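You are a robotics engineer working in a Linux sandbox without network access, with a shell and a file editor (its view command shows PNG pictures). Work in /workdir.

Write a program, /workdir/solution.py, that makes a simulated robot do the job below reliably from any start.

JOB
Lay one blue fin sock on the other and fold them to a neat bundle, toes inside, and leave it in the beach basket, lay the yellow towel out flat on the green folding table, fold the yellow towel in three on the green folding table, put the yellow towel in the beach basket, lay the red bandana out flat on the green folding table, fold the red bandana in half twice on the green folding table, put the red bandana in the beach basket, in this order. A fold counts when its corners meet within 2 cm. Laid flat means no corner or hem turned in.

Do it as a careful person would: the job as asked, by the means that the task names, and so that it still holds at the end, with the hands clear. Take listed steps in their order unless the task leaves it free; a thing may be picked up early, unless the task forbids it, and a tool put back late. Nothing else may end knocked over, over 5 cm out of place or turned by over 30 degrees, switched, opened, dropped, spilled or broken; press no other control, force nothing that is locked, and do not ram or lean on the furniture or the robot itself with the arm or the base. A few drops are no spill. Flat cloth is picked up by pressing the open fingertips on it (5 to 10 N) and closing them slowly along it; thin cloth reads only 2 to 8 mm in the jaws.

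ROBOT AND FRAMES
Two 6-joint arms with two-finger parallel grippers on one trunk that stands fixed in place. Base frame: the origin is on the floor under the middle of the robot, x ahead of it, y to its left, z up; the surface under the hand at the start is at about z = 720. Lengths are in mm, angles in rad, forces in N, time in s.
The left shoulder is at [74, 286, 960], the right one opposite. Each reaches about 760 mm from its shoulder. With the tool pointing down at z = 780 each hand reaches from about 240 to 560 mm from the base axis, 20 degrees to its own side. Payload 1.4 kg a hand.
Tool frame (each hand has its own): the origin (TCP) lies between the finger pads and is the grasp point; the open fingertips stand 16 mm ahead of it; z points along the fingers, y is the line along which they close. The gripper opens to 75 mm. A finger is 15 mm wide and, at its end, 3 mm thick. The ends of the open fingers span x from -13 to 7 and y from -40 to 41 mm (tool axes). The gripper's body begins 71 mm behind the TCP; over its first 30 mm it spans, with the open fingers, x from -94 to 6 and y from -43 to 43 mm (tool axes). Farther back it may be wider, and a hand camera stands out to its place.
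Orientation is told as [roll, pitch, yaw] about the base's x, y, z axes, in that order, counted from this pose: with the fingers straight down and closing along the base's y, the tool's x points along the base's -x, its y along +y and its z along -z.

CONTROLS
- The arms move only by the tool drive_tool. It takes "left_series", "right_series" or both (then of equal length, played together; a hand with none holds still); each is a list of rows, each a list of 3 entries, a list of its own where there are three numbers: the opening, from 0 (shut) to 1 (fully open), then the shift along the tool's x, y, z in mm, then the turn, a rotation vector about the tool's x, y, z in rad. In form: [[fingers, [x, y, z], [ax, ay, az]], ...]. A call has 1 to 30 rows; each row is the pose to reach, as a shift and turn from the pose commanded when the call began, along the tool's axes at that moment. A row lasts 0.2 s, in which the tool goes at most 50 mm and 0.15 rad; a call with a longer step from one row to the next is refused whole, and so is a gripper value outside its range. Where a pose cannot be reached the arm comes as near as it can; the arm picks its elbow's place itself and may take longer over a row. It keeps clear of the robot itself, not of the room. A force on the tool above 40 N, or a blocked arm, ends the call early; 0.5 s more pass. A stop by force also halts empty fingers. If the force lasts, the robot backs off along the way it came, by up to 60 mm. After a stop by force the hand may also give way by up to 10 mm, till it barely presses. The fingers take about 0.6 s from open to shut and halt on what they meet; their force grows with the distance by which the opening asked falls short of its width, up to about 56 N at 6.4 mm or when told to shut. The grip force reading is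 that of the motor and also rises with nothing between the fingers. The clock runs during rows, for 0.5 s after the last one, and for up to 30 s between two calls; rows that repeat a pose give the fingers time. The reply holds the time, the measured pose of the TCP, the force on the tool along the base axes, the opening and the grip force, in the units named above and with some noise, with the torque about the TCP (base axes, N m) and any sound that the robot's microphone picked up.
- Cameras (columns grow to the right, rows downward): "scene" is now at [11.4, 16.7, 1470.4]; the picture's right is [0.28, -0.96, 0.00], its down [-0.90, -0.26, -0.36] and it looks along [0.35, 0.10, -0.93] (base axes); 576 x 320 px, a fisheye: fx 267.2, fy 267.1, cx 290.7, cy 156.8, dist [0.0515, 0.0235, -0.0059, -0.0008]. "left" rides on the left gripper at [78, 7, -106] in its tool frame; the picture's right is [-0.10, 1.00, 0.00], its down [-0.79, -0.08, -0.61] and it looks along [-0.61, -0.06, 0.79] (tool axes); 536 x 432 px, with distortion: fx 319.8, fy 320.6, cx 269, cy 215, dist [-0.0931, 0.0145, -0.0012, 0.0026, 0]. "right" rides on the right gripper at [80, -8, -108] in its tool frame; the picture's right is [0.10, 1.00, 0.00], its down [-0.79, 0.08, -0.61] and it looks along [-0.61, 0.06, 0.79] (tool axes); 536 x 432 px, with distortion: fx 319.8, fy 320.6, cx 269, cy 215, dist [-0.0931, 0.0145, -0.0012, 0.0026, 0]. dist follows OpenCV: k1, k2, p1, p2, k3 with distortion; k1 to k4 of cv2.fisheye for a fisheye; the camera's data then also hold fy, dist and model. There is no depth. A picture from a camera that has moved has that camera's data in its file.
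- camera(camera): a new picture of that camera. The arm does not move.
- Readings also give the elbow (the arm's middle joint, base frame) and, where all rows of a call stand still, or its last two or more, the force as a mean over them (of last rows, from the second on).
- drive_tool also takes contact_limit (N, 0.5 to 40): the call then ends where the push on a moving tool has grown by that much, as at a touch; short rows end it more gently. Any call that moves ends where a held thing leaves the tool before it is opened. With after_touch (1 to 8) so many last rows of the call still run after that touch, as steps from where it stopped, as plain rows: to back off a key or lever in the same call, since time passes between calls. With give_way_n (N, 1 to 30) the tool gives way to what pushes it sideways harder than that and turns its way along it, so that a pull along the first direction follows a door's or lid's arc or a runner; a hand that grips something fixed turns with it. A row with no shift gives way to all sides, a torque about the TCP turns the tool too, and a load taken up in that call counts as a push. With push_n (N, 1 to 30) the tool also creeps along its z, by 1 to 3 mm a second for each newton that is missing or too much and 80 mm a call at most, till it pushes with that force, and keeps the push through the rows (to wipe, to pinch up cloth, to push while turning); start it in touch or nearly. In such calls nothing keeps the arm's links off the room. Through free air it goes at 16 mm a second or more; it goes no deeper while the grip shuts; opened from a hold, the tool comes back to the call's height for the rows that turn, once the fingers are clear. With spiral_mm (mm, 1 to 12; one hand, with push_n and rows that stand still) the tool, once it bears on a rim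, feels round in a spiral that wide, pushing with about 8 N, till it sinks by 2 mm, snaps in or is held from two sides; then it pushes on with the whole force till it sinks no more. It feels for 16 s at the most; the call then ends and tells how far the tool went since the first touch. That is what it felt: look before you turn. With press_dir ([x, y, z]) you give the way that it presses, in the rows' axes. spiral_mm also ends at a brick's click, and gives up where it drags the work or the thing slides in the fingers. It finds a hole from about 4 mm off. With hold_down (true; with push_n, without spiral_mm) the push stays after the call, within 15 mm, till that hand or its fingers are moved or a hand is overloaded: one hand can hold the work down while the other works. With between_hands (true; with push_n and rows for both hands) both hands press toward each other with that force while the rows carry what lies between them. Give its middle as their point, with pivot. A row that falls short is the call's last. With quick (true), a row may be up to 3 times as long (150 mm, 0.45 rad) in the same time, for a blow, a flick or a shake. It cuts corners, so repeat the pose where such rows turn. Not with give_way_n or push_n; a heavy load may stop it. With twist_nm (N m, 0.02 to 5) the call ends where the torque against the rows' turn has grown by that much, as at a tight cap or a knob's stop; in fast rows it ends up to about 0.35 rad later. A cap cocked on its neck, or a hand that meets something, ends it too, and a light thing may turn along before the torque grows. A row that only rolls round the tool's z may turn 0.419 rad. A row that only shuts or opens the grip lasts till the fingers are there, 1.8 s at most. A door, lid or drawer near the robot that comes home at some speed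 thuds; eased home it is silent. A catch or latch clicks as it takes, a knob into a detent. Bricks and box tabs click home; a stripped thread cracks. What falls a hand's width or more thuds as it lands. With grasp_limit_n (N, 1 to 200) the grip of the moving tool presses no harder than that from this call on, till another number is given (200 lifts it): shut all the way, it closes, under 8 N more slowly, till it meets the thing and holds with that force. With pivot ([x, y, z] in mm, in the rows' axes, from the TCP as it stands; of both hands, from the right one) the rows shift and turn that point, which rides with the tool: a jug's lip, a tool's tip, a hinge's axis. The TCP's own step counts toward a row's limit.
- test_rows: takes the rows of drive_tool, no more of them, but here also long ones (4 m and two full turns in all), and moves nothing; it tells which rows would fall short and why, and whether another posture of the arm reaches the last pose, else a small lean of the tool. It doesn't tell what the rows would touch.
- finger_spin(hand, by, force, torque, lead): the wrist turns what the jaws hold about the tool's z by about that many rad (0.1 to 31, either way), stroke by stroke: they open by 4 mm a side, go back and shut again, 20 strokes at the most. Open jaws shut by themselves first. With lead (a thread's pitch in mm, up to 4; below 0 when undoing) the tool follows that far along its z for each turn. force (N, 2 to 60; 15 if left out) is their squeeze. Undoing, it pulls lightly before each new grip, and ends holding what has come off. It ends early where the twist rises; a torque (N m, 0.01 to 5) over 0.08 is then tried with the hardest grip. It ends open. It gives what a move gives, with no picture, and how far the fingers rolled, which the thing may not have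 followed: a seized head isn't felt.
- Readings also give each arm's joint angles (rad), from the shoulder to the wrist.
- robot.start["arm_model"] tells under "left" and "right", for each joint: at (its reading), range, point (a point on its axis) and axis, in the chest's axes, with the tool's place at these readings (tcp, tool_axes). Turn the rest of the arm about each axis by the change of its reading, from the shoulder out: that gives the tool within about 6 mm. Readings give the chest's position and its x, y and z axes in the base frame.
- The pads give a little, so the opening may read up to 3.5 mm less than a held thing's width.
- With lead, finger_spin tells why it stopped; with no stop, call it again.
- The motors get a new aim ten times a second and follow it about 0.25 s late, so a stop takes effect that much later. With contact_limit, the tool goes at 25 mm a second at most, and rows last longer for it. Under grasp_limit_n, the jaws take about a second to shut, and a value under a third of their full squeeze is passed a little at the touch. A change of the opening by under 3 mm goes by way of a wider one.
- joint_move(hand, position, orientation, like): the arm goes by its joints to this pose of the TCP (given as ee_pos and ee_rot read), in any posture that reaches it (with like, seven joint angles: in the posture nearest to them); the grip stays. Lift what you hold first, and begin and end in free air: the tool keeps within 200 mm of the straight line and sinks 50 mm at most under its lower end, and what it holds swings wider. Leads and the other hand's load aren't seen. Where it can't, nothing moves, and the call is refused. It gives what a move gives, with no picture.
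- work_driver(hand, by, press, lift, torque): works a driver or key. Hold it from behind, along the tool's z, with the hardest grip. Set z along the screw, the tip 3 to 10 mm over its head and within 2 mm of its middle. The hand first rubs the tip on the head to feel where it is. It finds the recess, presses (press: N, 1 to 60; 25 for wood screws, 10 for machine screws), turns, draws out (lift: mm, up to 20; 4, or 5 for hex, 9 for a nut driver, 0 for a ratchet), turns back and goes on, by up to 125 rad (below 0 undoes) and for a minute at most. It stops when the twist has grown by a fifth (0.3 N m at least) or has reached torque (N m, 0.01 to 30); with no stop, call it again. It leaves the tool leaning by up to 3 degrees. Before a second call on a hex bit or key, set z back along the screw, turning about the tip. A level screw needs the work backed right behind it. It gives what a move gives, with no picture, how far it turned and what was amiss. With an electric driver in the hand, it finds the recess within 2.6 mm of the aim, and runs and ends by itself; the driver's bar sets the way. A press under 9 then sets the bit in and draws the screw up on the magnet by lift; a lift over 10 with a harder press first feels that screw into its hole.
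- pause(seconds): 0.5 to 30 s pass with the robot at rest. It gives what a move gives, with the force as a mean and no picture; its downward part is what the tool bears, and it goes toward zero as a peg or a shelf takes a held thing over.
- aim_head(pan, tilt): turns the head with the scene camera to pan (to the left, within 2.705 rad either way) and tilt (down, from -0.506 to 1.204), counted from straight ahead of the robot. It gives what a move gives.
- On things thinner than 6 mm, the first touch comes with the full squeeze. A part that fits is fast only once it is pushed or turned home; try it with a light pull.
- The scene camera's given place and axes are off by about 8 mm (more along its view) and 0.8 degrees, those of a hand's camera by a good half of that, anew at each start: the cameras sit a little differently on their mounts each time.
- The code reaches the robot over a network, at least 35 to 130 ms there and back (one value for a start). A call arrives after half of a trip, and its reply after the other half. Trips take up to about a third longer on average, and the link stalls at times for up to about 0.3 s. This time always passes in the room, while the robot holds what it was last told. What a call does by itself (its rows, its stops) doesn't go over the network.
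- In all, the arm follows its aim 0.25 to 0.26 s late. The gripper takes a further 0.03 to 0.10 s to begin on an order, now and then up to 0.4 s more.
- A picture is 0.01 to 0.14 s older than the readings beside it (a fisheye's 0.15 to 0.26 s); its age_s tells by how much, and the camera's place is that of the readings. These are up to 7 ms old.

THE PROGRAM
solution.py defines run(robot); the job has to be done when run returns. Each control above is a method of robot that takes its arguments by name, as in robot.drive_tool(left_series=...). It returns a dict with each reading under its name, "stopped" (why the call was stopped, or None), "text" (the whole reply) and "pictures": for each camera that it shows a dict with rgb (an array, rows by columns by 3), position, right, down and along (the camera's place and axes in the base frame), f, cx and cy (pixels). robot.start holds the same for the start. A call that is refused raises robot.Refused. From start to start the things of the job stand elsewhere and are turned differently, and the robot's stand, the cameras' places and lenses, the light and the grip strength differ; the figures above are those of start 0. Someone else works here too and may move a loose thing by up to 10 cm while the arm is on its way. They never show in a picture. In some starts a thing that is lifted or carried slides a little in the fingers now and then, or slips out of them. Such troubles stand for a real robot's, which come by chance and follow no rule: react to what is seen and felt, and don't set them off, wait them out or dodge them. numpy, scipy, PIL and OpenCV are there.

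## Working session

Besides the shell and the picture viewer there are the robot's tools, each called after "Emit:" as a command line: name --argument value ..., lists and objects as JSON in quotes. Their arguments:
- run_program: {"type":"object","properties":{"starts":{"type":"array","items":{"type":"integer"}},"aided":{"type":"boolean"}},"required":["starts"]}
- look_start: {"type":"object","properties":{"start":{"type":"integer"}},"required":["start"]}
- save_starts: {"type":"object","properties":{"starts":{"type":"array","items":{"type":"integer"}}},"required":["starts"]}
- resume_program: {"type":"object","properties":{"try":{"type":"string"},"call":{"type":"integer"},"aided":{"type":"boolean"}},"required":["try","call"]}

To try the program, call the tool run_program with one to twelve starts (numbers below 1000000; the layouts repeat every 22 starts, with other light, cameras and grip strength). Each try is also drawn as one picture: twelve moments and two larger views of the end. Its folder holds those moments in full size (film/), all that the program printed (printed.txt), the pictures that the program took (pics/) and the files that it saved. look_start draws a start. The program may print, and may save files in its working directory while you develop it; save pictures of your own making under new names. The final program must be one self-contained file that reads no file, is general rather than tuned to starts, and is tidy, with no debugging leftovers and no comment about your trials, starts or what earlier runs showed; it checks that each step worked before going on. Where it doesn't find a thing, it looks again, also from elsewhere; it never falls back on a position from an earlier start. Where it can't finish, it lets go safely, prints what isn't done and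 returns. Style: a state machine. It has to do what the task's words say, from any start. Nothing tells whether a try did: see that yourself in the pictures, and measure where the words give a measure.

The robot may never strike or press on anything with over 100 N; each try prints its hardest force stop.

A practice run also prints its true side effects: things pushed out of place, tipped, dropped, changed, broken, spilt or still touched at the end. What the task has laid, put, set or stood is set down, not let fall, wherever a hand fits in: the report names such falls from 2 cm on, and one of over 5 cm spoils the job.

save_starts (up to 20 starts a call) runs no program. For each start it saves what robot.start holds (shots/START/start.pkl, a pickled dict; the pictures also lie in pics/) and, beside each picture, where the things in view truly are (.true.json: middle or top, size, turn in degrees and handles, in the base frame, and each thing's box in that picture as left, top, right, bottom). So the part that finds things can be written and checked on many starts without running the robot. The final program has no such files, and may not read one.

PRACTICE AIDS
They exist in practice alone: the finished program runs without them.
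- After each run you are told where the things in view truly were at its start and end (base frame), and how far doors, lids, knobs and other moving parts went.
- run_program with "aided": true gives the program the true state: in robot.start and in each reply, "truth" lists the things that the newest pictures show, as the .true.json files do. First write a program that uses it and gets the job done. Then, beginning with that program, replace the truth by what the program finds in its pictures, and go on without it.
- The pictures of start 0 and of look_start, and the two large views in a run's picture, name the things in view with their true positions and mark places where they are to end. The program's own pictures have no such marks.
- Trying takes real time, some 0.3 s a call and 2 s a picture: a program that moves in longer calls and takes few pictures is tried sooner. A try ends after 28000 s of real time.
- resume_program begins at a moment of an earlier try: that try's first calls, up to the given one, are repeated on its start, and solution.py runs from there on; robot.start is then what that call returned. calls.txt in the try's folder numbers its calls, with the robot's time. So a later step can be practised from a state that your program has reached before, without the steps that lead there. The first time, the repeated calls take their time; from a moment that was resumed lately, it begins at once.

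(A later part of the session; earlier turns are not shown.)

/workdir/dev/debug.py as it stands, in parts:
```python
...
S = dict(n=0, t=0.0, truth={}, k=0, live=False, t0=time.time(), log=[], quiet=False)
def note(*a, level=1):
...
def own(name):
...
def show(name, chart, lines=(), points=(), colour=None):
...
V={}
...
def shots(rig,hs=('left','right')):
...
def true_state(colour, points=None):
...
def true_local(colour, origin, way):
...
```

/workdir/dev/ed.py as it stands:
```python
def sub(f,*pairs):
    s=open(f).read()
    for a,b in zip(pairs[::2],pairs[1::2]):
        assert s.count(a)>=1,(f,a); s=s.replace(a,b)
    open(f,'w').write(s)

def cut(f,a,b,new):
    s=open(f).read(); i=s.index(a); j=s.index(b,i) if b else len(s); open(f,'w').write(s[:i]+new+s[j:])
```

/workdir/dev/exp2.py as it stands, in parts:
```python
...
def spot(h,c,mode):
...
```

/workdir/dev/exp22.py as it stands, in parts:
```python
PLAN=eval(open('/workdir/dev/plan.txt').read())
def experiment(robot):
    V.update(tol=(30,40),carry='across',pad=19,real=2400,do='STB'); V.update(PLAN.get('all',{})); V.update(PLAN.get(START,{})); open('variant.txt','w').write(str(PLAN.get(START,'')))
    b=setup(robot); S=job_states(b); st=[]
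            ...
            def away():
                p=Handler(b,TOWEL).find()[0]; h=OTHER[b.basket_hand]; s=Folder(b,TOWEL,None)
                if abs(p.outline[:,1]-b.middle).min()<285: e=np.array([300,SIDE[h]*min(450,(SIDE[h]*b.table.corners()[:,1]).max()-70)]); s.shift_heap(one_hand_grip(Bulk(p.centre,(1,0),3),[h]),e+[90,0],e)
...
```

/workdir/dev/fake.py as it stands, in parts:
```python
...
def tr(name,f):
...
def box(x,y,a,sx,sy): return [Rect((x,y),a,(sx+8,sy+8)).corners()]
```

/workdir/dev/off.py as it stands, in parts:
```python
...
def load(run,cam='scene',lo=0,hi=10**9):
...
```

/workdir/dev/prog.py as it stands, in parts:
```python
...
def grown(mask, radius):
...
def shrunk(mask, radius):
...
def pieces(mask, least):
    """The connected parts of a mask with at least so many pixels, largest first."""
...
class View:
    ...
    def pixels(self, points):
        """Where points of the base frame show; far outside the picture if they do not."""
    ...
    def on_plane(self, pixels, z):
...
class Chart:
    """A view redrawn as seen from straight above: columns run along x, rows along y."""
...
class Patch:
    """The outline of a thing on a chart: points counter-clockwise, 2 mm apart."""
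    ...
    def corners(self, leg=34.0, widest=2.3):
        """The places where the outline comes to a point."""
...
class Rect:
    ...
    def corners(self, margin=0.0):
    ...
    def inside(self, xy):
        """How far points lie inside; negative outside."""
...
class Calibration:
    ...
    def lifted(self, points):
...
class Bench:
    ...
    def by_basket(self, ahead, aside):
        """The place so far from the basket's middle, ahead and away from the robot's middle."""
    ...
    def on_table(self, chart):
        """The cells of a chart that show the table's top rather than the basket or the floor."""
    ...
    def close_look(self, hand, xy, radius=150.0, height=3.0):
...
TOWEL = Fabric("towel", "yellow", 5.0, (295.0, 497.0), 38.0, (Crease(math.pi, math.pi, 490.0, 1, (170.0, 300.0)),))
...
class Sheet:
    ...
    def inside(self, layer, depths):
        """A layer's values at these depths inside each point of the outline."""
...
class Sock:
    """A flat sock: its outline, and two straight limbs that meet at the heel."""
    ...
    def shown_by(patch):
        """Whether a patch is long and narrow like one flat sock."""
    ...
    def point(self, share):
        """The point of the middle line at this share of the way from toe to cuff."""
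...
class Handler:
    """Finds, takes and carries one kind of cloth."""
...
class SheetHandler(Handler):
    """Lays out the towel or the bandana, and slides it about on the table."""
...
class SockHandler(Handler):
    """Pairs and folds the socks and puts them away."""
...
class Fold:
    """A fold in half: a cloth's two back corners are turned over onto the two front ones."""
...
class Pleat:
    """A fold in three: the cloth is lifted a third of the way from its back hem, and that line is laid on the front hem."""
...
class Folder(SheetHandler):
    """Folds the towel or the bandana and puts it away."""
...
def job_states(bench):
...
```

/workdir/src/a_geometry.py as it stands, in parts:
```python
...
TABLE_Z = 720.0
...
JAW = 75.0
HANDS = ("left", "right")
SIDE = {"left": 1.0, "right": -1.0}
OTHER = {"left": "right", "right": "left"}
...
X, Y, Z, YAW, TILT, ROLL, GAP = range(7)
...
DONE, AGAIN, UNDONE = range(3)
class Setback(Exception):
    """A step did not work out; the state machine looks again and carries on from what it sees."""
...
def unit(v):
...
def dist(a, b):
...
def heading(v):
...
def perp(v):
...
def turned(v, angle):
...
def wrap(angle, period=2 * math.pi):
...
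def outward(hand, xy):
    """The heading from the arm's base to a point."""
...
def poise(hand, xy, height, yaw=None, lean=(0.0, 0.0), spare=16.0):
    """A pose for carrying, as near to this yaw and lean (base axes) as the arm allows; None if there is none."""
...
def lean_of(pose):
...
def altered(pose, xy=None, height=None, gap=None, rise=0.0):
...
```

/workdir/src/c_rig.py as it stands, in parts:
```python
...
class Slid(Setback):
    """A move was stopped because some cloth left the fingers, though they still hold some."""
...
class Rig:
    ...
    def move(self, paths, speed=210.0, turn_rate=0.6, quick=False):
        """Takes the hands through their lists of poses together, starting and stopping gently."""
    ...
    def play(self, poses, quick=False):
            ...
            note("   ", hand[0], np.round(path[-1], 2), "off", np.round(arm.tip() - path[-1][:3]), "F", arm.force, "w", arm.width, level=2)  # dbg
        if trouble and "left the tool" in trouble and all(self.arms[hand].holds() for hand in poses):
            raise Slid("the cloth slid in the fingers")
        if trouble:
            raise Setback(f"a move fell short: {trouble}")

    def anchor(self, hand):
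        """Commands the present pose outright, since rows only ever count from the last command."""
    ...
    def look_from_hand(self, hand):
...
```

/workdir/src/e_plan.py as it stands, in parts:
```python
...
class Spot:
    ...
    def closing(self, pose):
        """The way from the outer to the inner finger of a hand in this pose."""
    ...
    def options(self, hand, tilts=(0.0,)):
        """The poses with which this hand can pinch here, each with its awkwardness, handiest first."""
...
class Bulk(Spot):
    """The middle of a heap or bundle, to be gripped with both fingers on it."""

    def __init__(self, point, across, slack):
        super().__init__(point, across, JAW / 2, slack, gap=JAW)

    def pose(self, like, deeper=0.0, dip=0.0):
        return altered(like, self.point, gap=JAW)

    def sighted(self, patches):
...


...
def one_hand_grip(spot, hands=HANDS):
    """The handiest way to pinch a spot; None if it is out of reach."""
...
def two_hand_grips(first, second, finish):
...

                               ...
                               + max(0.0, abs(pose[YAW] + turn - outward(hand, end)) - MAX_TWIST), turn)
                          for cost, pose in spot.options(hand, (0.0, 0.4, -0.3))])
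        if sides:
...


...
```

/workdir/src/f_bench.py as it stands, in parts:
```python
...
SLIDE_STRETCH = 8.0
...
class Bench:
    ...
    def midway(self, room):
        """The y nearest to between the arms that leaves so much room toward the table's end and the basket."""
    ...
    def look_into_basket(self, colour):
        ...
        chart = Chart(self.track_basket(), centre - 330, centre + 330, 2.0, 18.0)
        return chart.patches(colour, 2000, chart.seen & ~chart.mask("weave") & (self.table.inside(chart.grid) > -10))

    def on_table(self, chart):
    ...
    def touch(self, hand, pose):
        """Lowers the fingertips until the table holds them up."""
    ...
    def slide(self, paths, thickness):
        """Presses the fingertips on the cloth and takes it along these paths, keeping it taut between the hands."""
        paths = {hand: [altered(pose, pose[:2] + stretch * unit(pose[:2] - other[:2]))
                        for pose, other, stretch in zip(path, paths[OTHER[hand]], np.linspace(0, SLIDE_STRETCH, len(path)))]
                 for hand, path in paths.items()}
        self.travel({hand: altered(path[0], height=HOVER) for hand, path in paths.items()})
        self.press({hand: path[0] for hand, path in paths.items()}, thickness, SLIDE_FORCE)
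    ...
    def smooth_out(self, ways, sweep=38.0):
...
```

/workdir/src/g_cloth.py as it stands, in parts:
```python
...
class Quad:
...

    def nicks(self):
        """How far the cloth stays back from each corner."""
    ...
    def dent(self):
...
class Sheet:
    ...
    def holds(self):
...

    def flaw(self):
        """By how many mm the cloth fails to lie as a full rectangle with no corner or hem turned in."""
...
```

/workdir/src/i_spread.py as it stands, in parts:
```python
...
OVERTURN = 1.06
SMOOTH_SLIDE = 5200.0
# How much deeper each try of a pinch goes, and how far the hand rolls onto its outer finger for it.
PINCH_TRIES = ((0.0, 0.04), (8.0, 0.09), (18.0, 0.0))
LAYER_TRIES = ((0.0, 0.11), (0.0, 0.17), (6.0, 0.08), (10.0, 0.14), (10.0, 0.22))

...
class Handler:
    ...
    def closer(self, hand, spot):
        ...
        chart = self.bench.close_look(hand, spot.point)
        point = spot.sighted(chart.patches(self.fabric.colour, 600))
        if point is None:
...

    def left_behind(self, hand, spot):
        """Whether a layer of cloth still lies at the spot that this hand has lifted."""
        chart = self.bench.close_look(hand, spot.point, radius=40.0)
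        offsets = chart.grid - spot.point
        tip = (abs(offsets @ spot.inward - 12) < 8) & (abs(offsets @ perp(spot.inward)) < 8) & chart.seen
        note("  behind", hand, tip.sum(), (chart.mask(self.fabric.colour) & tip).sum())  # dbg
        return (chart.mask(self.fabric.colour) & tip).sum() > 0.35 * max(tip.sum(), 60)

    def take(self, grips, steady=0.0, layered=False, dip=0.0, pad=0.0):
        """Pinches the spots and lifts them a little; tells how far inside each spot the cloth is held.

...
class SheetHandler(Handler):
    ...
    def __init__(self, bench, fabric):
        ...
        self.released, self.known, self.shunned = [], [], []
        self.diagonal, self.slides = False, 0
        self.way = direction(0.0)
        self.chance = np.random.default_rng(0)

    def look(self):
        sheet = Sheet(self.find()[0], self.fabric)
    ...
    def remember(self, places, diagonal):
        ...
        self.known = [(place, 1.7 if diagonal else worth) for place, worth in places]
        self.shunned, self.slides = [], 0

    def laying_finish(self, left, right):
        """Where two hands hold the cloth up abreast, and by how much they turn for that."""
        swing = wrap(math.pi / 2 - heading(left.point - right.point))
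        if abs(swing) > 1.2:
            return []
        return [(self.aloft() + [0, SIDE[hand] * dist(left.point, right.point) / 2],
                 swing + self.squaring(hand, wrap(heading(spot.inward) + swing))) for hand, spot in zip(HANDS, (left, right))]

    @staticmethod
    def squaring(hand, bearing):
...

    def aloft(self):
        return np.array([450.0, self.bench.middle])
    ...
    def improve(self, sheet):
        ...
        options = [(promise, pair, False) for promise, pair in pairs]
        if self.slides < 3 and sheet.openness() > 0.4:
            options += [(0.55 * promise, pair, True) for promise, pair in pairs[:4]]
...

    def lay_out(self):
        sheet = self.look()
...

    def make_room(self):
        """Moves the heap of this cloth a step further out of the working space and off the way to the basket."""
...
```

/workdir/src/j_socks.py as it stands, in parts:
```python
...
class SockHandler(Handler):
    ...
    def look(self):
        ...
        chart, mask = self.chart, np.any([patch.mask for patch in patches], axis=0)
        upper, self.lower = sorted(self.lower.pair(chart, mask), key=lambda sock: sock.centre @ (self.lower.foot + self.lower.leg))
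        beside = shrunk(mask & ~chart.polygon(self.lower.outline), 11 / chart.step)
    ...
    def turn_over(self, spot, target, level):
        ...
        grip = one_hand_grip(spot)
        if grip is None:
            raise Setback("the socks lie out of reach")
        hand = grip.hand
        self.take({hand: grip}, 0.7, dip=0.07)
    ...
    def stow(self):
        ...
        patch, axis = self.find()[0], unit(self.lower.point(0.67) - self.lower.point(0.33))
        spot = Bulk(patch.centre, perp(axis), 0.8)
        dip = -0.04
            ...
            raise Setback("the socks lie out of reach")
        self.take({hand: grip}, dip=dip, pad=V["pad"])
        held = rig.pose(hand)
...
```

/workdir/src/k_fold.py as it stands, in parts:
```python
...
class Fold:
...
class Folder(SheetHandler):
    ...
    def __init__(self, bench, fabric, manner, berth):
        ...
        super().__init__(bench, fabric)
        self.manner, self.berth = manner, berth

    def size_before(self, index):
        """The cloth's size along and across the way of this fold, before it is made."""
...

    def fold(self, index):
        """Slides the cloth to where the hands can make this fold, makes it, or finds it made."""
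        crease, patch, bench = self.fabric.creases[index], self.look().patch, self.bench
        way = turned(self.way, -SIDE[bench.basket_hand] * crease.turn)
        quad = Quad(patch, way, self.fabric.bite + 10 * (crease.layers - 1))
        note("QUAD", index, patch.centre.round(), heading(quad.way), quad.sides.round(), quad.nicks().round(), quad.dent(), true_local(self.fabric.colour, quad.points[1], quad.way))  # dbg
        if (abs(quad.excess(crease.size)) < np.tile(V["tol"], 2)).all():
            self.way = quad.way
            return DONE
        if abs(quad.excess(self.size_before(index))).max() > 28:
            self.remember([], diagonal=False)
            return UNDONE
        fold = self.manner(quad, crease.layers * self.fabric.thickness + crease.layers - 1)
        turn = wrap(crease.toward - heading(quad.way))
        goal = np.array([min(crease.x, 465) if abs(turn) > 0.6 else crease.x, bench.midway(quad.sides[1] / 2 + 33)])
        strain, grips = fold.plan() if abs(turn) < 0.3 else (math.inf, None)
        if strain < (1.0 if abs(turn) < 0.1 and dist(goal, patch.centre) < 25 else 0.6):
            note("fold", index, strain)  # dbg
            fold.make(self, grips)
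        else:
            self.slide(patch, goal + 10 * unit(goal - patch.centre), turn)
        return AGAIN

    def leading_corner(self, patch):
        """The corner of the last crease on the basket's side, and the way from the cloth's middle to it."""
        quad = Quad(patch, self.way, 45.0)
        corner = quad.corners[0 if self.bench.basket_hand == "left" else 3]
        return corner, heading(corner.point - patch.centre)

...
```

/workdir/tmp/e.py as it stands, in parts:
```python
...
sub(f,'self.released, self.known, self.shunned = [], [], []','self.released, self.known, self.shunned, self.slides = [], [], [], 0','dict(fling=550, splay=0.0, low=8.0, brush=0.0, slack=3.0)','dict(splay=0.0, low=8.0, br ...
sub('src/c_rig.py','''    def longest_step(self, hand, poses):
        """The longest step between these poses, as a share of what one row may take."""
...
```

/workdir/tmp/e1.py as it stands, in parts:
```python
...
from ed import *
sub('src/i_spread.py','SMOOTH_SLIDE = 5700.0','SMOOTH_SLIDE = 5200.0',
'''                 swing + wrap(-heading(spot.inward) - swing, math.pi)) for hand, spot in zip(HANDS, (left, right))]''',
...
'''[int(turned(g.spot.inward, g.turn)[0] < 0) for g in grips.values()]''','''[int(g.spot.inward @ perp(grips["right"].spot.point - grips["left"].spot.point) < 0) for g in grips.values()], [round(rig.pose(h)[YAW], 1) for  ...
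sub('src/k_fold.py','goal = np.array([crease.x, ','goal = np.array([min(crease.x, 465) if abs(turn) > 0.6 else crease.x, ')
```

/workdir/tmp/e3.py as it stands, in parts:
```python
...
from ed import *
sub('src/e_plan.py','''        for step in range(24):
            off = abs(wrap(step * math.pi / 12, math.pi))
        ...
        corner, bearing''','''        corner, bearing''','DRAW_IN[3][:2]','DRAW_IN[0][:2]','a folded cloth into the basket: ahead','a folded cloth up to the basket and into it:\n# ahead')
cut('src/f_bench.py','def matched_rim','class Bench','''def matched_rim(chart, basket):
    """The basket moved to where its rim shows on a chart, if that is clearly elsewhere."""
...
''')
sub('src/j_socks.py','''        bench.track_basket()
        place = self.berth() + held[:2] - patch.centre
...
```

```bash
cd /workdir && rm -rf tmp/src_bak3 && cp -r src tmp/src_bak3 && python3 - <<'E'
import sys; sys.path.insert(0,'dev')
from ed import *
sub('src/c_rig.py','''        if trouble and "left the tool" in trouble and all(self.arms[hand].holds() for hand in poses):
            raise Slid("the cloth slid in the fingers")
        if trouble:
            raise Setback(f"a move fell short: {trouble}")
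''','''        if trouble and "left the tool" in trouble and all(self.arms[hand].holds() for hand in poses):
            raise Slid("the cloth slid in the fingers")
        arrived = all(dist(self.arms[hand].tip(), path[-1][:3]) < 28 for hand, path in poses.items())
        if trouble and not (arrived and ("blocked" in trouble or "out of reach" in trouble)):
            raise Setback(f"a move fell short: {trouble}")
''')
sub('src/e_plan.py','''    """The middle of a heap or bundle, to be gripped with both fingers on it."""

    def __init__(self, point, across, slack):
        super().__init__(point, across, JAW / 2, slack, gap=JAW)

    def pose(self, like, deeper=0.0, dip=0.0):
        return altered(like, self.point, gap=JAW)
''','''    """A place well inside a cloth, to be gripped with both fingers on it."""

    def __init__(self, point, across, slack, gap=JAW):
        super().__init__(point, across, gap / 2, slack, gap=gap)

    def pose(self, like, deeper=0.0, dip=0.0):
        return altered(like, self.point, gap=min(JAW, self.gap + deeper))
''','''for cost, pose in spot.options(hand, (0.0, 0.4, -0.3))])''','''for cost, pose in spot.options(hand, (0.0, 0.4)) if pose[TILT] > -0.05])''')
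sub('src/f_bench.py','''        """Presses the fingertips on the cloth and takes it along these paths, keeping it taut between the hands."""
        paths = {hand: [altered(pose, pose[:2] + stretch * unit(pose[:2] - other[:2]))
                        for pose, other, stretch in zip(path, paths[OTHER[hand]], np.linspace(0, SLIDE_STRETCH, len(path)))]
                 for hand, path in paths.items()}
''','''        """Presses the fingertips on the cloth and takes it along these paths, keeping it taut between two hands."""
        if len(paths) == 2:
            paths = {hand: [altered(pose, pose[:2] + stretch * unit(pose[:2] - other[:2])) for pose, other, stretch
                            in zip(path, paths[OTHER[hand]], np.linspace(0, SLIDE_STRETCH, len(path)))]
                     for hand, path in paths.items()}
''')
cut('src/g_cloth.py','    def flaw(self):',None,'''    def flaws(self):
        """By how many mm the cloth's sides, and its corners, fail to lie as in a full rectangle."""
        quad = self.quad()
        note("FLAT", quad.excess(self.fabric.sides[::-1]).round(), quad.nicks().round(), quad.dent(), true_state(self.fabric.colour, quad.points))  # dbg
        return max(abs(quad.excess(self.fabric.sides[::-1])).max() - 14, quad.dent() - 8), quad.nicks().max() - 11
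''')
f='src/i_spread.py'
cut(f,'        return [(self.aloft() + [0, SIDE','    def aloft','''        return [(self.aloft() + [0, SIDE[hand] * dist(left.point, right.point) / 2],
                 swing + wrap(-heading(spot.inward) - swing, math.pi)) for hand, spot in zip(HANDS, (left, right))]

''')
sub(f,'''        if abs(swing) > 1.2:
            return []
''','''        if abs(swing) > 1.2 or self.opened and turned(left.inward + right.inward, swing)[0] < -0.5:
            return []
''','''        """Where two hands hold the cloth up abreast, and by how much they turn for that."""''',
'''        """Where two hands hold the cloth up abreast, and by how much they turn for that.

        A cloth that is open already is not taken by its far side, since that hem would land turned over.
        """''',
'''        self.diagonal, self.slides = False, 0
''','''        self.diagonal, self.opened = False, False
        self.slides, self.touch_ups, self.leeway = 0, 0, 0.0
''','''        self.shunned, self.slides = [], 0
''','''        self.shunned, self.slides, self.touch_ups = [], 0, 0
''','self.slides < 3 and','self.slides < 5 and',
'LAYER_TRIES = ((0.0, 0.11), (0.0, 0.17), (6.0, 0.08), (10.0, 0.14), (10.0, 0.22))','LAYER_TRIES = ((0.0, 0.03), (6.0, 0.0), (6.0, 0.07), (14.0, 0.02), (18.0, -0.03))')
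cut(f,'    def left_behind','    def take','''    def left_behind(self, hand, spot):
        """Whether a layer of cloth shows on the table beyond the corner that this hand has lifted."""
        view, tip = self.rig.look_from_hand(hand), self.rig.arms[hand].tip()
        below = view.on_plane(view.pixels(tip), TABLE_Z)[0]
        chart = Chart(view, below - 90, below + 90, 1.0)
        beyond = ((chart.grid - below) @ spot.closing(self.rig.pose(hand)) < -9) & (dist(chart.grid, below) > 20)
        note("  behind", hand, 0, (chart.mask(self.fabric.colour) & beyond).sum(), np.sort(dist(own(self.fabric.colour), tip))[:2].round())  # dbg
        return (chart.mask(self.fabric.colour) & beyond).sum() > 100

''')
cut(f,'    def lay_out','    def make_room','''    def free_corner(self, corner, nick):
        """Lifts the cloth behind a turned-in corner so that the tip falls free, and lays it down trailing."""
        grip = one_hand_grip(Bulk(corner.point + max(78.0, 2 * nick + 32) * corner.inward, corner.inward, 0.3, gap=42.0))
        if grip is None or grip.pose[TILT] < -0.05:
            return False
        hand = grip.hand
        note("tug corner", hand, corner.point, nick)  # dbg
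        self.take({hand: grip}, 1.0)
        held = self.rig.pose(hand)
        self.rig.move({hand: [poise(hand, held[:2] + back * corner.inward, height, held[YAW], lean_of(held))
                              for back, height in FREEING_LOOP]}, speed=130)
        shots(self.rig, [hand])  # dbg
        self.bench.smooth_out({hand: -corner.inward}, sweep=30)
        return True

    def draw_out(self, quad):
        """Presses on a corner beside a slack side and draws it outward."""
        slack = np.minimum(quad.excess(self.fabric.sides[::-1]), 0.0) - 3
        pulls = [(corner, slack[[i - 1, i]] @ corner.sides) for i, corner in enumerate(quad.corners)]
        for corner, pull in sorted(pulls, key=lambda entry: -dist(entry[1], 0))[:2]:
            grip = one_hand_grip(Bulk(corner.point + 50 * corner.inward, perp(corner.inward), math.pi, gap=30.0))
            end = grip and poise(grip.hand, grip.pose[:2] + pull, 0.0, grip.pose[YAW], lean_of(grip.pose))
            if end is not None and corner.point[0] + pull[0] > self.bench.near + 5:
                note("smooth", grip.hand, corner.point, pull)  # dbg
                self.bench.slide({grip.hand: [grip.pose, altered(end, gap=30.0)]}, self.fabric.thickness)
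                return True
        return False

    def lay_out(self):
        """Touches the cloth up if it is nearly flat, else lays it anew, or finds it flat."""
        sheet = self.look()
        self.opened = sheet.openness() > 0.7
        if sheet.openness() > 0.8:
            quad, (warp, nick) = sheet.quad(), sheet.flaws()
            if warp < 0 and nick < self.leeway:
                self.way, self.slides = quad.way, 0
                return DONE
            if warp < 25 and nick < 40 and self.touch_ups < 5:
                self.touch_ups += 1
                worst = quad.corners[quad.nicks().argmax()]
                if self.free_corner(worst, quad.nicks().max()) if nick > self.leeway else self.draw_out(quad):
                    self.leeway = min(self.leeway + 0.7, 4.0)
                    return AGAIN
        self.improve(sheet)
        return AGAIN

''')
sub(f,'''SMOOTH_SLIDE = 5200.0
''','''SMOOTH_SLIDE = 5200.0
# The way of a hand that frees a turned-in corner: toward the cloth's middle, and height.
FREEING_LOOP = ((5, 40), (10, 85), (12, 50), (30, 22), (50, 8), (30, 6), (-10, 6))
''')
f='src/k_fold.py'
cut(f,'    def fold(self, index)','    def leading_corner','''    def fold(self, index):
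        """Slides the cloth to where the hands can make this fold, makes it, or finds it made."""
        crease, sheet, bench = self.fabric.creases[index], self.look(), self.bench
        patch, way = sheet.patch, turned(self.way, -SIDE[bench.basket_hand] * crease.turn)
        quads = [Quad(patch, hint, self.fabric.bite + 10 * (crease.layers - 1)) for hint in (way, perp(way))]
        quad = quads[0]; note("QUAD", index, patch.centre.round(), heading(quad.way), quad.sides.round(), quad.nicks().round(), quad.dent(), true_local(self.fabric.colour, quad.points[1], quad.way))  # dbg
        if quads[0].matches(crease.size):
            self.way, self.slides, self.balked = quads[0].way, 0, False
            return DONE
        quad = next((quad for quad in quads if abs(quad.excess(self.size_before(index))).max() < 28), None)
        if quad is None or index == 0 and max(sheet.flaws()) > self.leeway + 3:
            self.remember([], diagonal=False)
            self.balked = False
            return UNDONE
        fold = self.manner(quad, crease.layers * self.fabric.thickness + crease.layers - 1)
        turn = wrap(crease.toward - heading(quad.way))
        goal = np.array([min(crease.x, 465) if abs(turn) > 0.6 else crease.x, bench.midway(quad.sides[1] / 2 + 33)])
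        strain, grips = fold.plan() if abs(turn) < 0.3 and not self.balked else (math.inf, None)
        self.balked = strain < (1.0 if abs(turn) < 0.1 and dist(goal, patch.centre) < 25 else 0.6)
        if self.balked:
            note("fold", index, strain)  # dbg
            fold.make(self, grips)
            self.way = turned(quad.way, SIDE[bench.basket_hand] * crease.turn)
        else:
            self.slide(patch, goal + 10 * unit(goal - patch.centre), turn)
        return AGAIN

''')
sub(f,'''        self.manner, self.berth = manner, berth
''','''        self.manner, self.berth = manner, berth
        self.balked = False
''')
sub(f,'self.balked','self.just_tried')
sub('src/g_cloth.py','''    def nicks(self):''','''    def matches(self, size):
        """Whether the shape is what a neat fold to this size leaves."""
        excess = self.excess(size)
        return excess.min() > -22 and excess[::2].max() < 13 and excess[1::2].max() < 18 and self.nicks().max() < 24

    def nicks(self):''')
f='src/j_socks.py'
cut(f,'        spot = Bulk(patch.centre, perp(axis), 0.8)','        if grip is None:\n            raise Setback("the socks lie out of reach")\n        self.take({hand: grip}, dip=dip','''        grip = one_hand_grip(Bulk(patch.centre, axis, 0.8), [hand])
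''')
sub(f,'dip=dip, pad=V["pad"]','pad=8.0')
cut(f,'    def look(self):','        upper, self.lower = sorted','''    def lone_sock(self, mask):
        """One whole sock out of the mask, parted from the other where they merely touch."""
        chart = self.chart
        for waist in np.array([1, 12, 22, 30]) / chart.step:
            patches = [Patch(chart, grown(core, 1.2 * waist) & mask) for core in pieces(shrunk(mask, waist), 2000 / chart.step**2)]
            single = [patch for patch in patches if Sock.shown_by(patch)]
            if single:
                return Sock(max(single, key=lambda patch: patch.real.mean()))
        raise Setback("no sock lies flat by itself")

    def look(self):
        """Finds the sock that is to lie below, and tells those ends of the other that do not lie on it yet."""
        patches = self.find()
        chart, mask = self.chart, np.any([patch.mask for patch in patches], axis=0)
        self.lower = self.lower or self.lone_sock(mask)
''')
E
head -12 src/a_geometry.py; cat tmp/t2.py; cat dev/fake.py; ls dev/cache shots
```

```text
import copy
import functools
import itertools
import math

import cv2
import numpy as np
from scipy import ndimage
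from scipy.spatial import cKDTree
from scipy.spatial.transform import Rotation
from debug import note, show, nearest, lowest, V, shots, true_state, true_local  # dbg

import sys; sys.path.insert(0,'/workdir/dev')
from fake import *
import off
n,v,b0,T=next(off.load('/workdir/runs/056_start4')); c=off.chart(v,b0); SO=[p.outline-[500,-40] for p in c.patches('blue',8000,b0.on_table(c))]
debug.S['quiet']=True; Handler.left_behind=lambda *a:False; SO=[o-2*-perp(unit(np.roll(o,-2,0)-np.roll(o,2,0))) for o in SO]
LUMP={0:((309,-422),(609,-442)),1:((640,426),(301,445)),3:((653,96),(385,47)),4:((604,299),(327,296)),5:((561,94),(269,125)),13:((639,35),(341,63)),9:((656,1),(313,-8)),20:((570,242),(291,246)),7:((726,331),(428,295)),16:((321,-359),(624,-412))}
for lay in map(int,sys.argv[1:]):
    b=bench(lay); W=b.rig.things; S=job_states(b); print('layout',lay,b.middle); k=-1 if lay in(0,16) else 1
    W['blue']=[b.table.centre+k*o for o in SO]; so=S[1].act.__self__
    tr('stack',S[1].act)
    l=so.lower; cuff=l.ends()[1]; sh=min((r*unit(cuff.point-l.centre) for r in range(0,240,30)),key=so.awkwardness); print('   shift',sh); so.lower=l=l.moved(l.centre+sh); W['blue']=[l.outline]
    tr('stack',S[1].act); tr('toes',S[2].act); tr('cuffs',S[3].act); W['blue']=box(*l.point(.5),0,130,90); tr('toes',S[2].act); tr('cuffs',S[3].act)
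    for V['carry'] in('across','along','crease','tips'): tr('stow',S[4].act)
    W['blue']=box(*so.berth(),0,130,90); tr('check',S[5].act)
    W['red']=box(*LUMP[lay][0],0,140,250); W['yellow']=box(*LUMP[lay][1],0,200,230)
    for i in range(4):
        if tr('room',S[6].act)!=AGAIN: break
        e=S[6].act.__self__.shunned[0]; print('   ->',e); W['red']=box(*e,0,160,160)
    del W['red']
    for o,col in((7,'yellow'),(12,'red')):
        sp=S[o].act.__self__; F=sp.fabric; W.pop('yellow',0); W[col]=box(390 if o==7 else 450,b.middle,0,*F.sides)
        def slide(patch,goal,turn,f=sp.slide):
            sp.known=[(patch.centre,1)]; w=sp.way; f(patch,goal,turn); t=wrap(heading(sp.way)-heading(w)); e=sp.known[0][0]; e=e-10*unit(e-patch.centre); W[col]=[e+turned(W[col][0]-patch.centre,t)]; print('     slide',goal.round(),round(turn,2),e.round(),round(t,2))
        def flip(fold,grips,f=sp.flip):
            f(fold,grips); way=list(fold.targets.values())[0][2]; P=W[col][0]; size=F.creases[i].size; c=P.mean(0); c=c+way*(((P-c)@way).max()-4-size[0]/2); W[col]=box(*c,heading(way),*size); print('     flip')
        def draw(*a,f=sp.draw_in,**k):
            f(*a,**k); print('     draw'); W[col]=box(*b.basket.centre,0,*F.creases[1].size[::-1])
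        sp.slide,sp.flip,sp.draw_in=slide,flip,draw
        tr('lay',S[o].act)
        for i in range(4):
            for j in range(5):
                if tr(S[o+1+i].name,S[o+1+i].act)!=AGAIN: break
        W[col]=box(*b.by_basket(70,-150),0.7*SIDE[b.basket_hand],*F.creases[1].size); tr('again',S[o+4].act)
"""dry run: kinematic rig with a painted table"""
import sys,pickle,time,traceback; sys.path.insert(0,'/workdir/dev')
import debug,prog
from prog import *
V.update(tol=(30,40),carry='across',pad=19)
START=pickle.load(open('/workdir/shots/4/start.pkl','rb'))
import glob
HEAD=[m for m in (pickle.load(open(f,'rb')) for f in sorted(glob.glob('/workdir/runs/056_start4/meta/*.pkl'))) if m['camera']=='scene'][0]['picture']
LAY={0:(450,-10,550,400,0),1:(500,60,400,-350,0),2:(500,-140,493,-573,-2),3:(500,-340,400,-750,0),4:(500,-40,562,-427,-4),5:(450,-290,350,-700,0),7:(550,-90,476,-513,2),13:(500,-340,444,-781,-3),14:(500,-40,390,-473,0),16:(450,-10,523,425,5),9:(500,-340,400,-750,0),20:(500,-140,400,-550,0)}
COL=dict(blue=(30,50,130),yellow=(225,190,50),red=(170,30,35))
class Fake(Rig):
    def __init__(s,lay):
        class R: start=START
        super().__init__(R); tx,ty,bx,by,a=LAY[lay]; s.table=Rect((tx,ty),0,(680,1180)); s.basket=Rect((bx,by),math.radians(a),(396,286)); s.things={}; s.t=0
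        R.aim_head=lambda **k:None
    def read(s,r): return r
    def wait(s,t): s.t+=t
    def anchor(s,h): pass
    def play(s,poses,quick=False):
        for h,p in poses.items():
            assert max(s.step_sizes(h,p))<(3.06 if quick else 1.02) and len(p)<=30
            a=s.arms[h]; a.pose=p[-1]; a.sent=a.command_for(p[-1]); a.joints=solve_arm(h,p[-1])[0]; a.width=max(p[-1][GAP],3)
        s.t+=0.6+0.2*len(p)
    def snapshot(s,c):
        if c=='scene':
            R=spin(UP*s.pan); pic={**HEAD,**{k:R@HEAD[k] for k in('position','right','down','along')},'rgb':np.zeros((320,576,3))}
        else:
            t,A=s.arms[c].frame(); k=SIDE[c]; pic={**START['pictures'][c],'position':t+A@[79,7*k,-107],'right':A@[-.1*k,1,0],'down':A@[-.79,-.08*k,-.61],'along':A@[-.61,-.06*k,.79]}
        v=View(pic); H,W=v.rgb.shape[:2]; px=np.mgrid[:H,:W].reshape(2,-1).T[:,::-1]
        top=np.full((2600,1400,3),60,'u1'); P=lambda p:[np.int32(np.round(p+[100,1300]))]
        cv2.fillPoly(top,P(s.table.corners()),(90,132,112)); cv2.fillPoly(top,P(s.basket.corners()),(135,100,58))
        for k,ps in s.things.items():
            for p in ps: cv2.fillPoly(top,P(p),COL[k])
        v.rgb=cv2.remap(top,np.float32(v.on_plane(px,723)+[100,1300]).reshape(H,W,2),None,cv2.INTER_LINEAR)
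        v.rgb[abs(s.basket.inside(v.on_plane(px,760))).reshape(H,W)<4]=(30,120,140); v.balance(np.array([90.,132,112])); return v
def bench(lay):
    b=Bench(Fake(lay)); b.table,b.basket=b.rig.table,b.rig.basket; return b
def tr(name,f):
    t=time.time()
    try: r=f()
    except Setback as e: r='SETBACK %s @%s'%(e,[f.name for f in traceback.extract_tb(e.__traceback__)][1:])
    except Exception: r=traceback.format_exc()[-500:]
    print('  ',name,r,'%.0fs'%(time.time()-t),flush=True); return r
def box(x,y,a,sx,sy): return [Rect((x,y),a,(sx+8,sy+8)).corners()]
dev/cache:
0.pkl
1.pkl
10.pkl
11.pkl
12.pkl
14.pkl
18.pkl
2.pkl
20.pkl
3.pkl
4.pkl
5.pkl
6.pkl
7.pkl
8.pkl

shots:
0
1
10
11
12
13
14
15
16
17
18
19
2
20
21
22
23
3
4
5
6
7
8
9
```

```bash
cd /workdir && python3 - <<'E'
import sys; sys.path.insert(0,'dev')
from ed import *
sub('src/a_geometry.py','true_state, true_local','true_state, true_local, own')
sub('dev/exp22.py','S[6:12]','S[6:11]','S[12:]','S[11:]','Folder(b,TOWEL,None)','SheetHandler(b,TOWEL)',"tol=(30,40),carry='across',pad=19,","trials=[],",
"def experiment(robot):",'''_make=Fold.make
def make(self,handler,grips):
    global LAYER_TRIES
    if self.level>handler.fabric.thickness and V['trials']:
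        C=corners('red'); h=min(HANDS,key=lambda h:dist(C[:,:2],grips[h].spot.point).min()); keep=LAYER_TRIES; g=grips[h]
        handler.left_behind=lambda *a:[Handler.left_behind(handler,*a)]
        while V['trials']:
            g.spot.depth,g.spot.gap,roll,steady=t=V['trials'].pop(0); LAYER_TRIES=((0.0,roll),); C=corners('red'); C=C[np.argsort(dist(C[:,:2],g.spot.point))[:2]]; note('TRIAL',t,(C-np.r_[g.spot.point,720]).round())
            try: handler.take({h:g},steady,True)
            except Setback as e: pass
        LAYER_TRIES=keep; del handler.left_behind; handler.just_tried=False
    else: _make(self,handler,grips)
Fold.make=make
def experiment(robot):''')
f='tmp/t2.py'
sub(f,"    for V['carry'] in('across','along','crease','tips'): tr","    tr","(12,'red')","(11,'red')")
cut(f,'        def flip',None,'''        def flip(fold,h,grips,f=MK[sp.manner]):
            f(fold,h,grips); way=fold.way if o==7 else list(fold.targets.values())[0][2]; P=W[col][0]; size=F.creases[i].size; c=P.mean(0); c=c+way*(((P-c)@way).max()-4-size[0]/2); W[col]=box(*c,heading(way),*size); print('     flip')
        def draw(*a,f=sp.draw_in,**k):
            f(*a,**k); print('     draw'); W[col]=box(*b.basket.centre,0,*F.creases[-1].size[::-1])
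        sp.slide,sp.manner.make,sp.draw_in=slide,flip,draw
        tr('lay',S[o].act); q=sp.look().quad()
        for c in q.corners: tr('free',lambda:sp.free_corner(c,20))
        q.sides[0]-=25; tr('draw',lambda:sp.draw_out(q))
        for i in range(len(F.creases)+2):
            for j in range(5):
                if tr(S[o+1+i].name,S[o+1+i].act)!=AGAIN: break
        W[col]=box(*b.by_basket(70,-150),0.7*SIDE[b.basket_hand],*F.creases[-1].size); tr('again',S[o+2+len(F.creases)].act)
''')
sub(f,'LUMP={','MK={Fold:Fold.make,Pleat:Pleat.make}\nLUMP={')
open('dev/plan.txt','w').write('''{'all':dict(real=2300),
0:dict(do='TB'),1:dict(do='TB'),3:dict(do='TB'),7:dict(do='TB'),10:dict(do='TB'),8:dict(do='STB'),
**{s:dict(do='B',trials=(2*[(43,55,.03,1),(50,42,0,1),(43,55,0,1),(55,67,.02,1),(43,55,.03,.5)])[i%5:i%5+4]) for i,s in enumerate((2,4,6,11,14,20))}}''')
E
python3 dev/build.py dev/exp22.py; (python3 tmp/t2.py 0 > tmp/o1 2>&1 &  python3 tmp/t2.py 7 > tmp/o2 2>&1; wait); tr -s ' \n' ' ' < tmp/o1; echo; tr -s ' \n' ' ' < tmp/o2; cat dev/off.py
```

```text
layout 0 -18.0 stack 1 1s shift [-119.55 10.33] stack 0 1s toes 1 0s cuffs 1 1s toes 0 1s cuffs 0 0s stow 0 2s check 0 1s room 0 0s lay 0 0s free True 0s free True 0s free True 0s free True 0s draw True 0s slide [475. 2.] 1.57 [465. -28.] 0.86 fold the towel in three 1 3s fold the towel in three 2 1s slide [520. -18.] -1.79 [510. -20.] -1.79 put the towel in the basket 1 3s draw put the towel in the basket 0 1s check the towel in the basket 0 0s draw again 1 2s lay 0 0s free True 0s free True 0s free True 1s free True 0s draw True 0s slide [486. 5.] 0.0 [478. 0.] 0.0 fold the bandana in half 1 1s flip fold the bandana in half 1 1s fold the bandana in half 0 0s slide [420. 0.] -1.57 [430. 0.] -1.57 fold the bandana in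 half again 1 1s flip fold the bandana in half again 1 6s fold the bandana in half again 0 0s slide [520. -18.] 0.39 [510. -17.] 0.39 put the bandana in the basket 1 1s draw put the bandana in the basket 0 1s check the bandana in the basket 0 0s again SETBACK the bandana is not where it was seen @['check_stowed', 'draw', 'draw_in', 'take', 'closer'] 1s 
layout 7 0.0 stack 1 1s shift [ 0. -0.] stack 0 1s toes 1 0s cuffs 1 0s toes 0 0s cuffs 0 0s stow 0 1s check 0 1s room 0 0s lay 0 0s free True 0s free True 0s free True 0s free True 0s draw True 0s slide [475. 0.] 1.57 [465. -0.] 0.86 fold the towel in three 1 4s fold the towel in three 2 2s slide [520. 0.] 2.9 [510. -0.] 1.59 put the towel in the basket 1 4s draw put the towel in the basket 0 1s check the towel in the basket 0 1s again SETBACK the towel is not where it was seen @['check_stowed', 'draw', 'draw_in', 'take', 'closer'] 1s lay 0 0s free True 0s free True 0s free True 1s free True 0s draw True 0s slide [488. -0.] 0.0 [478. -0.] 0.0 fold the bandana in half 1 1s flip fold the bandana in half 1 1s fold the bandana in half 0 0s slide [420. 0.] 1.57 [430. 0.] 1.57 fold the bandana in half again 1 1s flip fold the bandana in half again 1 6s fold the bandana in half again 0 0s slide [520. 0.] -0.69 [510. -0.] -0.69 put the bandana in the basket 1 1s draw put the bandana in the basket 0 1s check the bandana in the basket 0 0s draw again 1 1s """offline access to the pictures of a run"""
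import sys,glob,pickle,os,numpy as np,cv2
sys.path.insert(0,'/workdir/dev')
import debug
from prog import *
def load(run,cam='scene',lo=0,hi=10**9):
    st=int(run.rstrip('/').split('start')[-1].split('_')[0])
    f=run+'/calib.pkl' if os.path.exists(run+'/calib.pkl') else f'/workdir/dev/cache/{st}.pkl'
    mounts,E,table,basket=pickle.load(open(f,'rb'))
    b=Bench(None); b.table=Rect(*table); b.basket=Rect(*basket)
    for f in sorted(glob.glob(run+'/meta/*.pkl')):
        n=int(f[-8:-4])
        if not lo<=n<=hi: continue
        m=pickle.load(open(f,'rb'))
        if m['camera'] not in cam: continue
        if 'rgb' not in m['picture']:
            k=sorted(glob.glob(run+'/meta/*.pkl')).index(f)
            pics=sorted([p for p in glob.glob(run+'/pics/*.png') if not os.path.basename(p).startswith('000')],key=lambda p:int(os.path.basename(p).split('_')[0]))
            pics=pics[len(pics)-len(glob.glob(run+'/meta/*.pkl')):]
            m['picture']['rgb']=cv2.imread(pics[k])[...,::-1]
        v=View(m['picture']); v.balance(np.array([90.,132,112])); c=m['camera']
        if c=='scene': v=v.remounted(mounts['scene'])
        else:
            a=Arm(c,m['reply']); a.errors=E[c]; v=hand_view(v,c,a.joints,a.errors,mounts[c]); v.hidden=gripper_mask(v,*a.frame(),a.width)
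        T={}
        for t in m['truth'] or []:
            if 'own_corners' in t: T.setdefault(t['name'].split()[0],[]).append(t)
        yield n,v,b,T
def chart(v,b,step=2.0,height=3.0):
    low,_,high,_=b.table.corners(margin=30); return Chart(v,low,high,step,height)
def sheet(ims,cols,w=None):
    if w: ims=[cv2.resize(i,(w,int(i.shape[0]*w/i.shape[1])),interpolation=cv2.INTER_AREA) for i in ims]
    H=max(i.shape[0] for i in ims); W=max(i.shape[1] for i in ims)
    ims=[np.pad(i,((0,H-i.shape[0]),(0,W-i.shape[1]),(0,0))) for i in ims]
    while len(ims)%cols: ims.append(ims[0]*0)
    cv2.imwrite('/workdir/tmp/a.png',np.vstack([np.hstack(ims[i:i+cols]) for i in range(0,len(ims),cols)]))
```

```bash
cd /workdir && python3 - <<'E'
import sys; sys.path.insert(0,'dev')
from ed import *
sub('src/k_fold.py','''        if quad is None or index == 0 and max(sheet.flaws()) > self.leeway + 3:
''','''        turn = quad and wrap(crease.toward - heading(quad.way))
        if quad is None or index == 0 and abs(turn) < 0.3 and max(sheet.flaws()) > self.leeway + 3:
''','''        turn = wrap(crease.toward - heading(quad.way))
        goal''','''        goal''')
E
python3 dev/build.py dev/exp22.py; cat > tmp/t3.py <<'E'
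import sys; sys.path.insert(0,'/workdir/dev')
from fake import *
import off
n,v,b0,T=next(off.load('/workdir/runs/057_start8')); c=off.chart(v,b0); b0.rig=None; so=SockHandler(b0); so.chart=c; so.find=lambda:c.patches('blue',3000,b0.on_table(c)); print(list(so.look())); ims=[debug.S['last']]
b=bench(7); W=b.rig.things; S=job_states(b); W['yellow']=box(*b.by_basket(70,-150),0.7*SIDE[b.basket_hand],170,300)
prog.show=lambda *a:(debug.show(*a),ims.append(debug.S['last']))
tr('again',S[10].act); ims.append(debug.draw(b.close_look('right',b.rig.pose('right')[:2]),[],[b.rig.pose('right')[:2]])); off.sheet(ims,4,380)
E
python3 tmp/t3.py
```

```text
[0 0s] SOCKS [62436] 144.91 220.20 [0, 1]
[0, 1]
[0 0s] basket 11.75 11.69 [0. 0.] 0.00
[0 0s] IN 0.54 49812.00 [166. 288. 164. 288.] 
   again SETBACK the towel is not where it was seen @['check_stowed', 'draw_in', 'take', 'closer'] 0s
```

View /workdir/tmp/a.png

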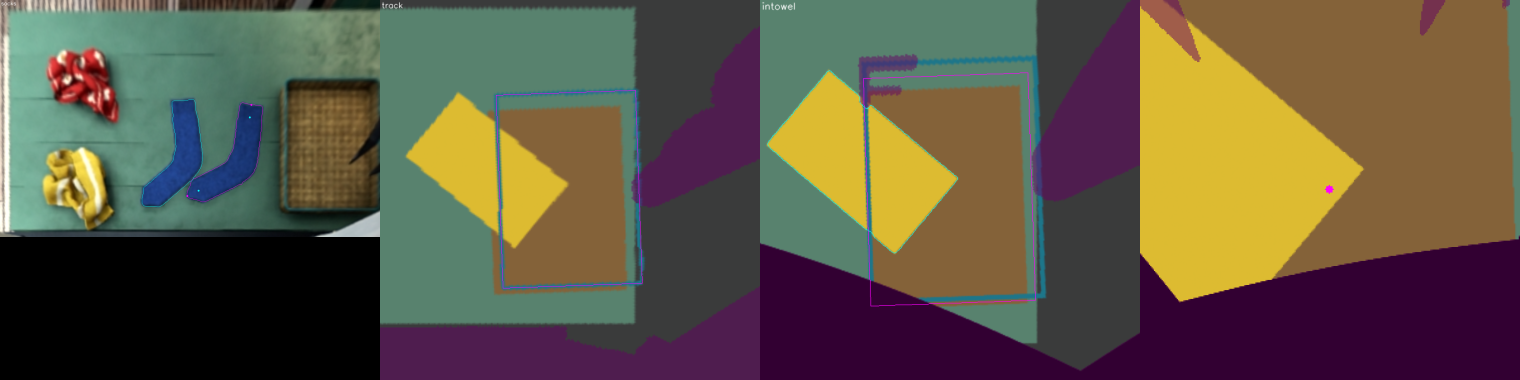

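```bash
cd /workdir && python3 - <<'E'
import sys; sys.path.insert(0,'dev')
from ed import *
sub('src/f_bench.py','''chart.seen & ~chart.mask("weave") & (self.table.inside(chart.grid) > -10))
''','''self.off_weave(chart) & (self.table.inside(chart.grid) > -10))

    def off_weave(self, chart):
        """The cells of a chart that show something else than the basket's weave, which may pass for yellow."""
        return chart.seen & ~(chart.mask("weave") & (self.basket.inside(chart.grid) > -50))
''')
sub('src/i_spread.py','chart.patches(self.fabric.colour, 600))','chart.patches(self.fabric.colour, 600, self.bench.off_weave(chart)))')
E
python3 dev/build.py dev/exp22.py; python3 tmp/t3.py | tail -2; rm -f dev/STOP
```

```text
[0 0s] stow 0.21 [array([ 445.1, -574.1,  762. ,   -0.4]), array([ 343.6, -589.7,  738. ,   -0.5])] 0.00
   again 1 1s
```

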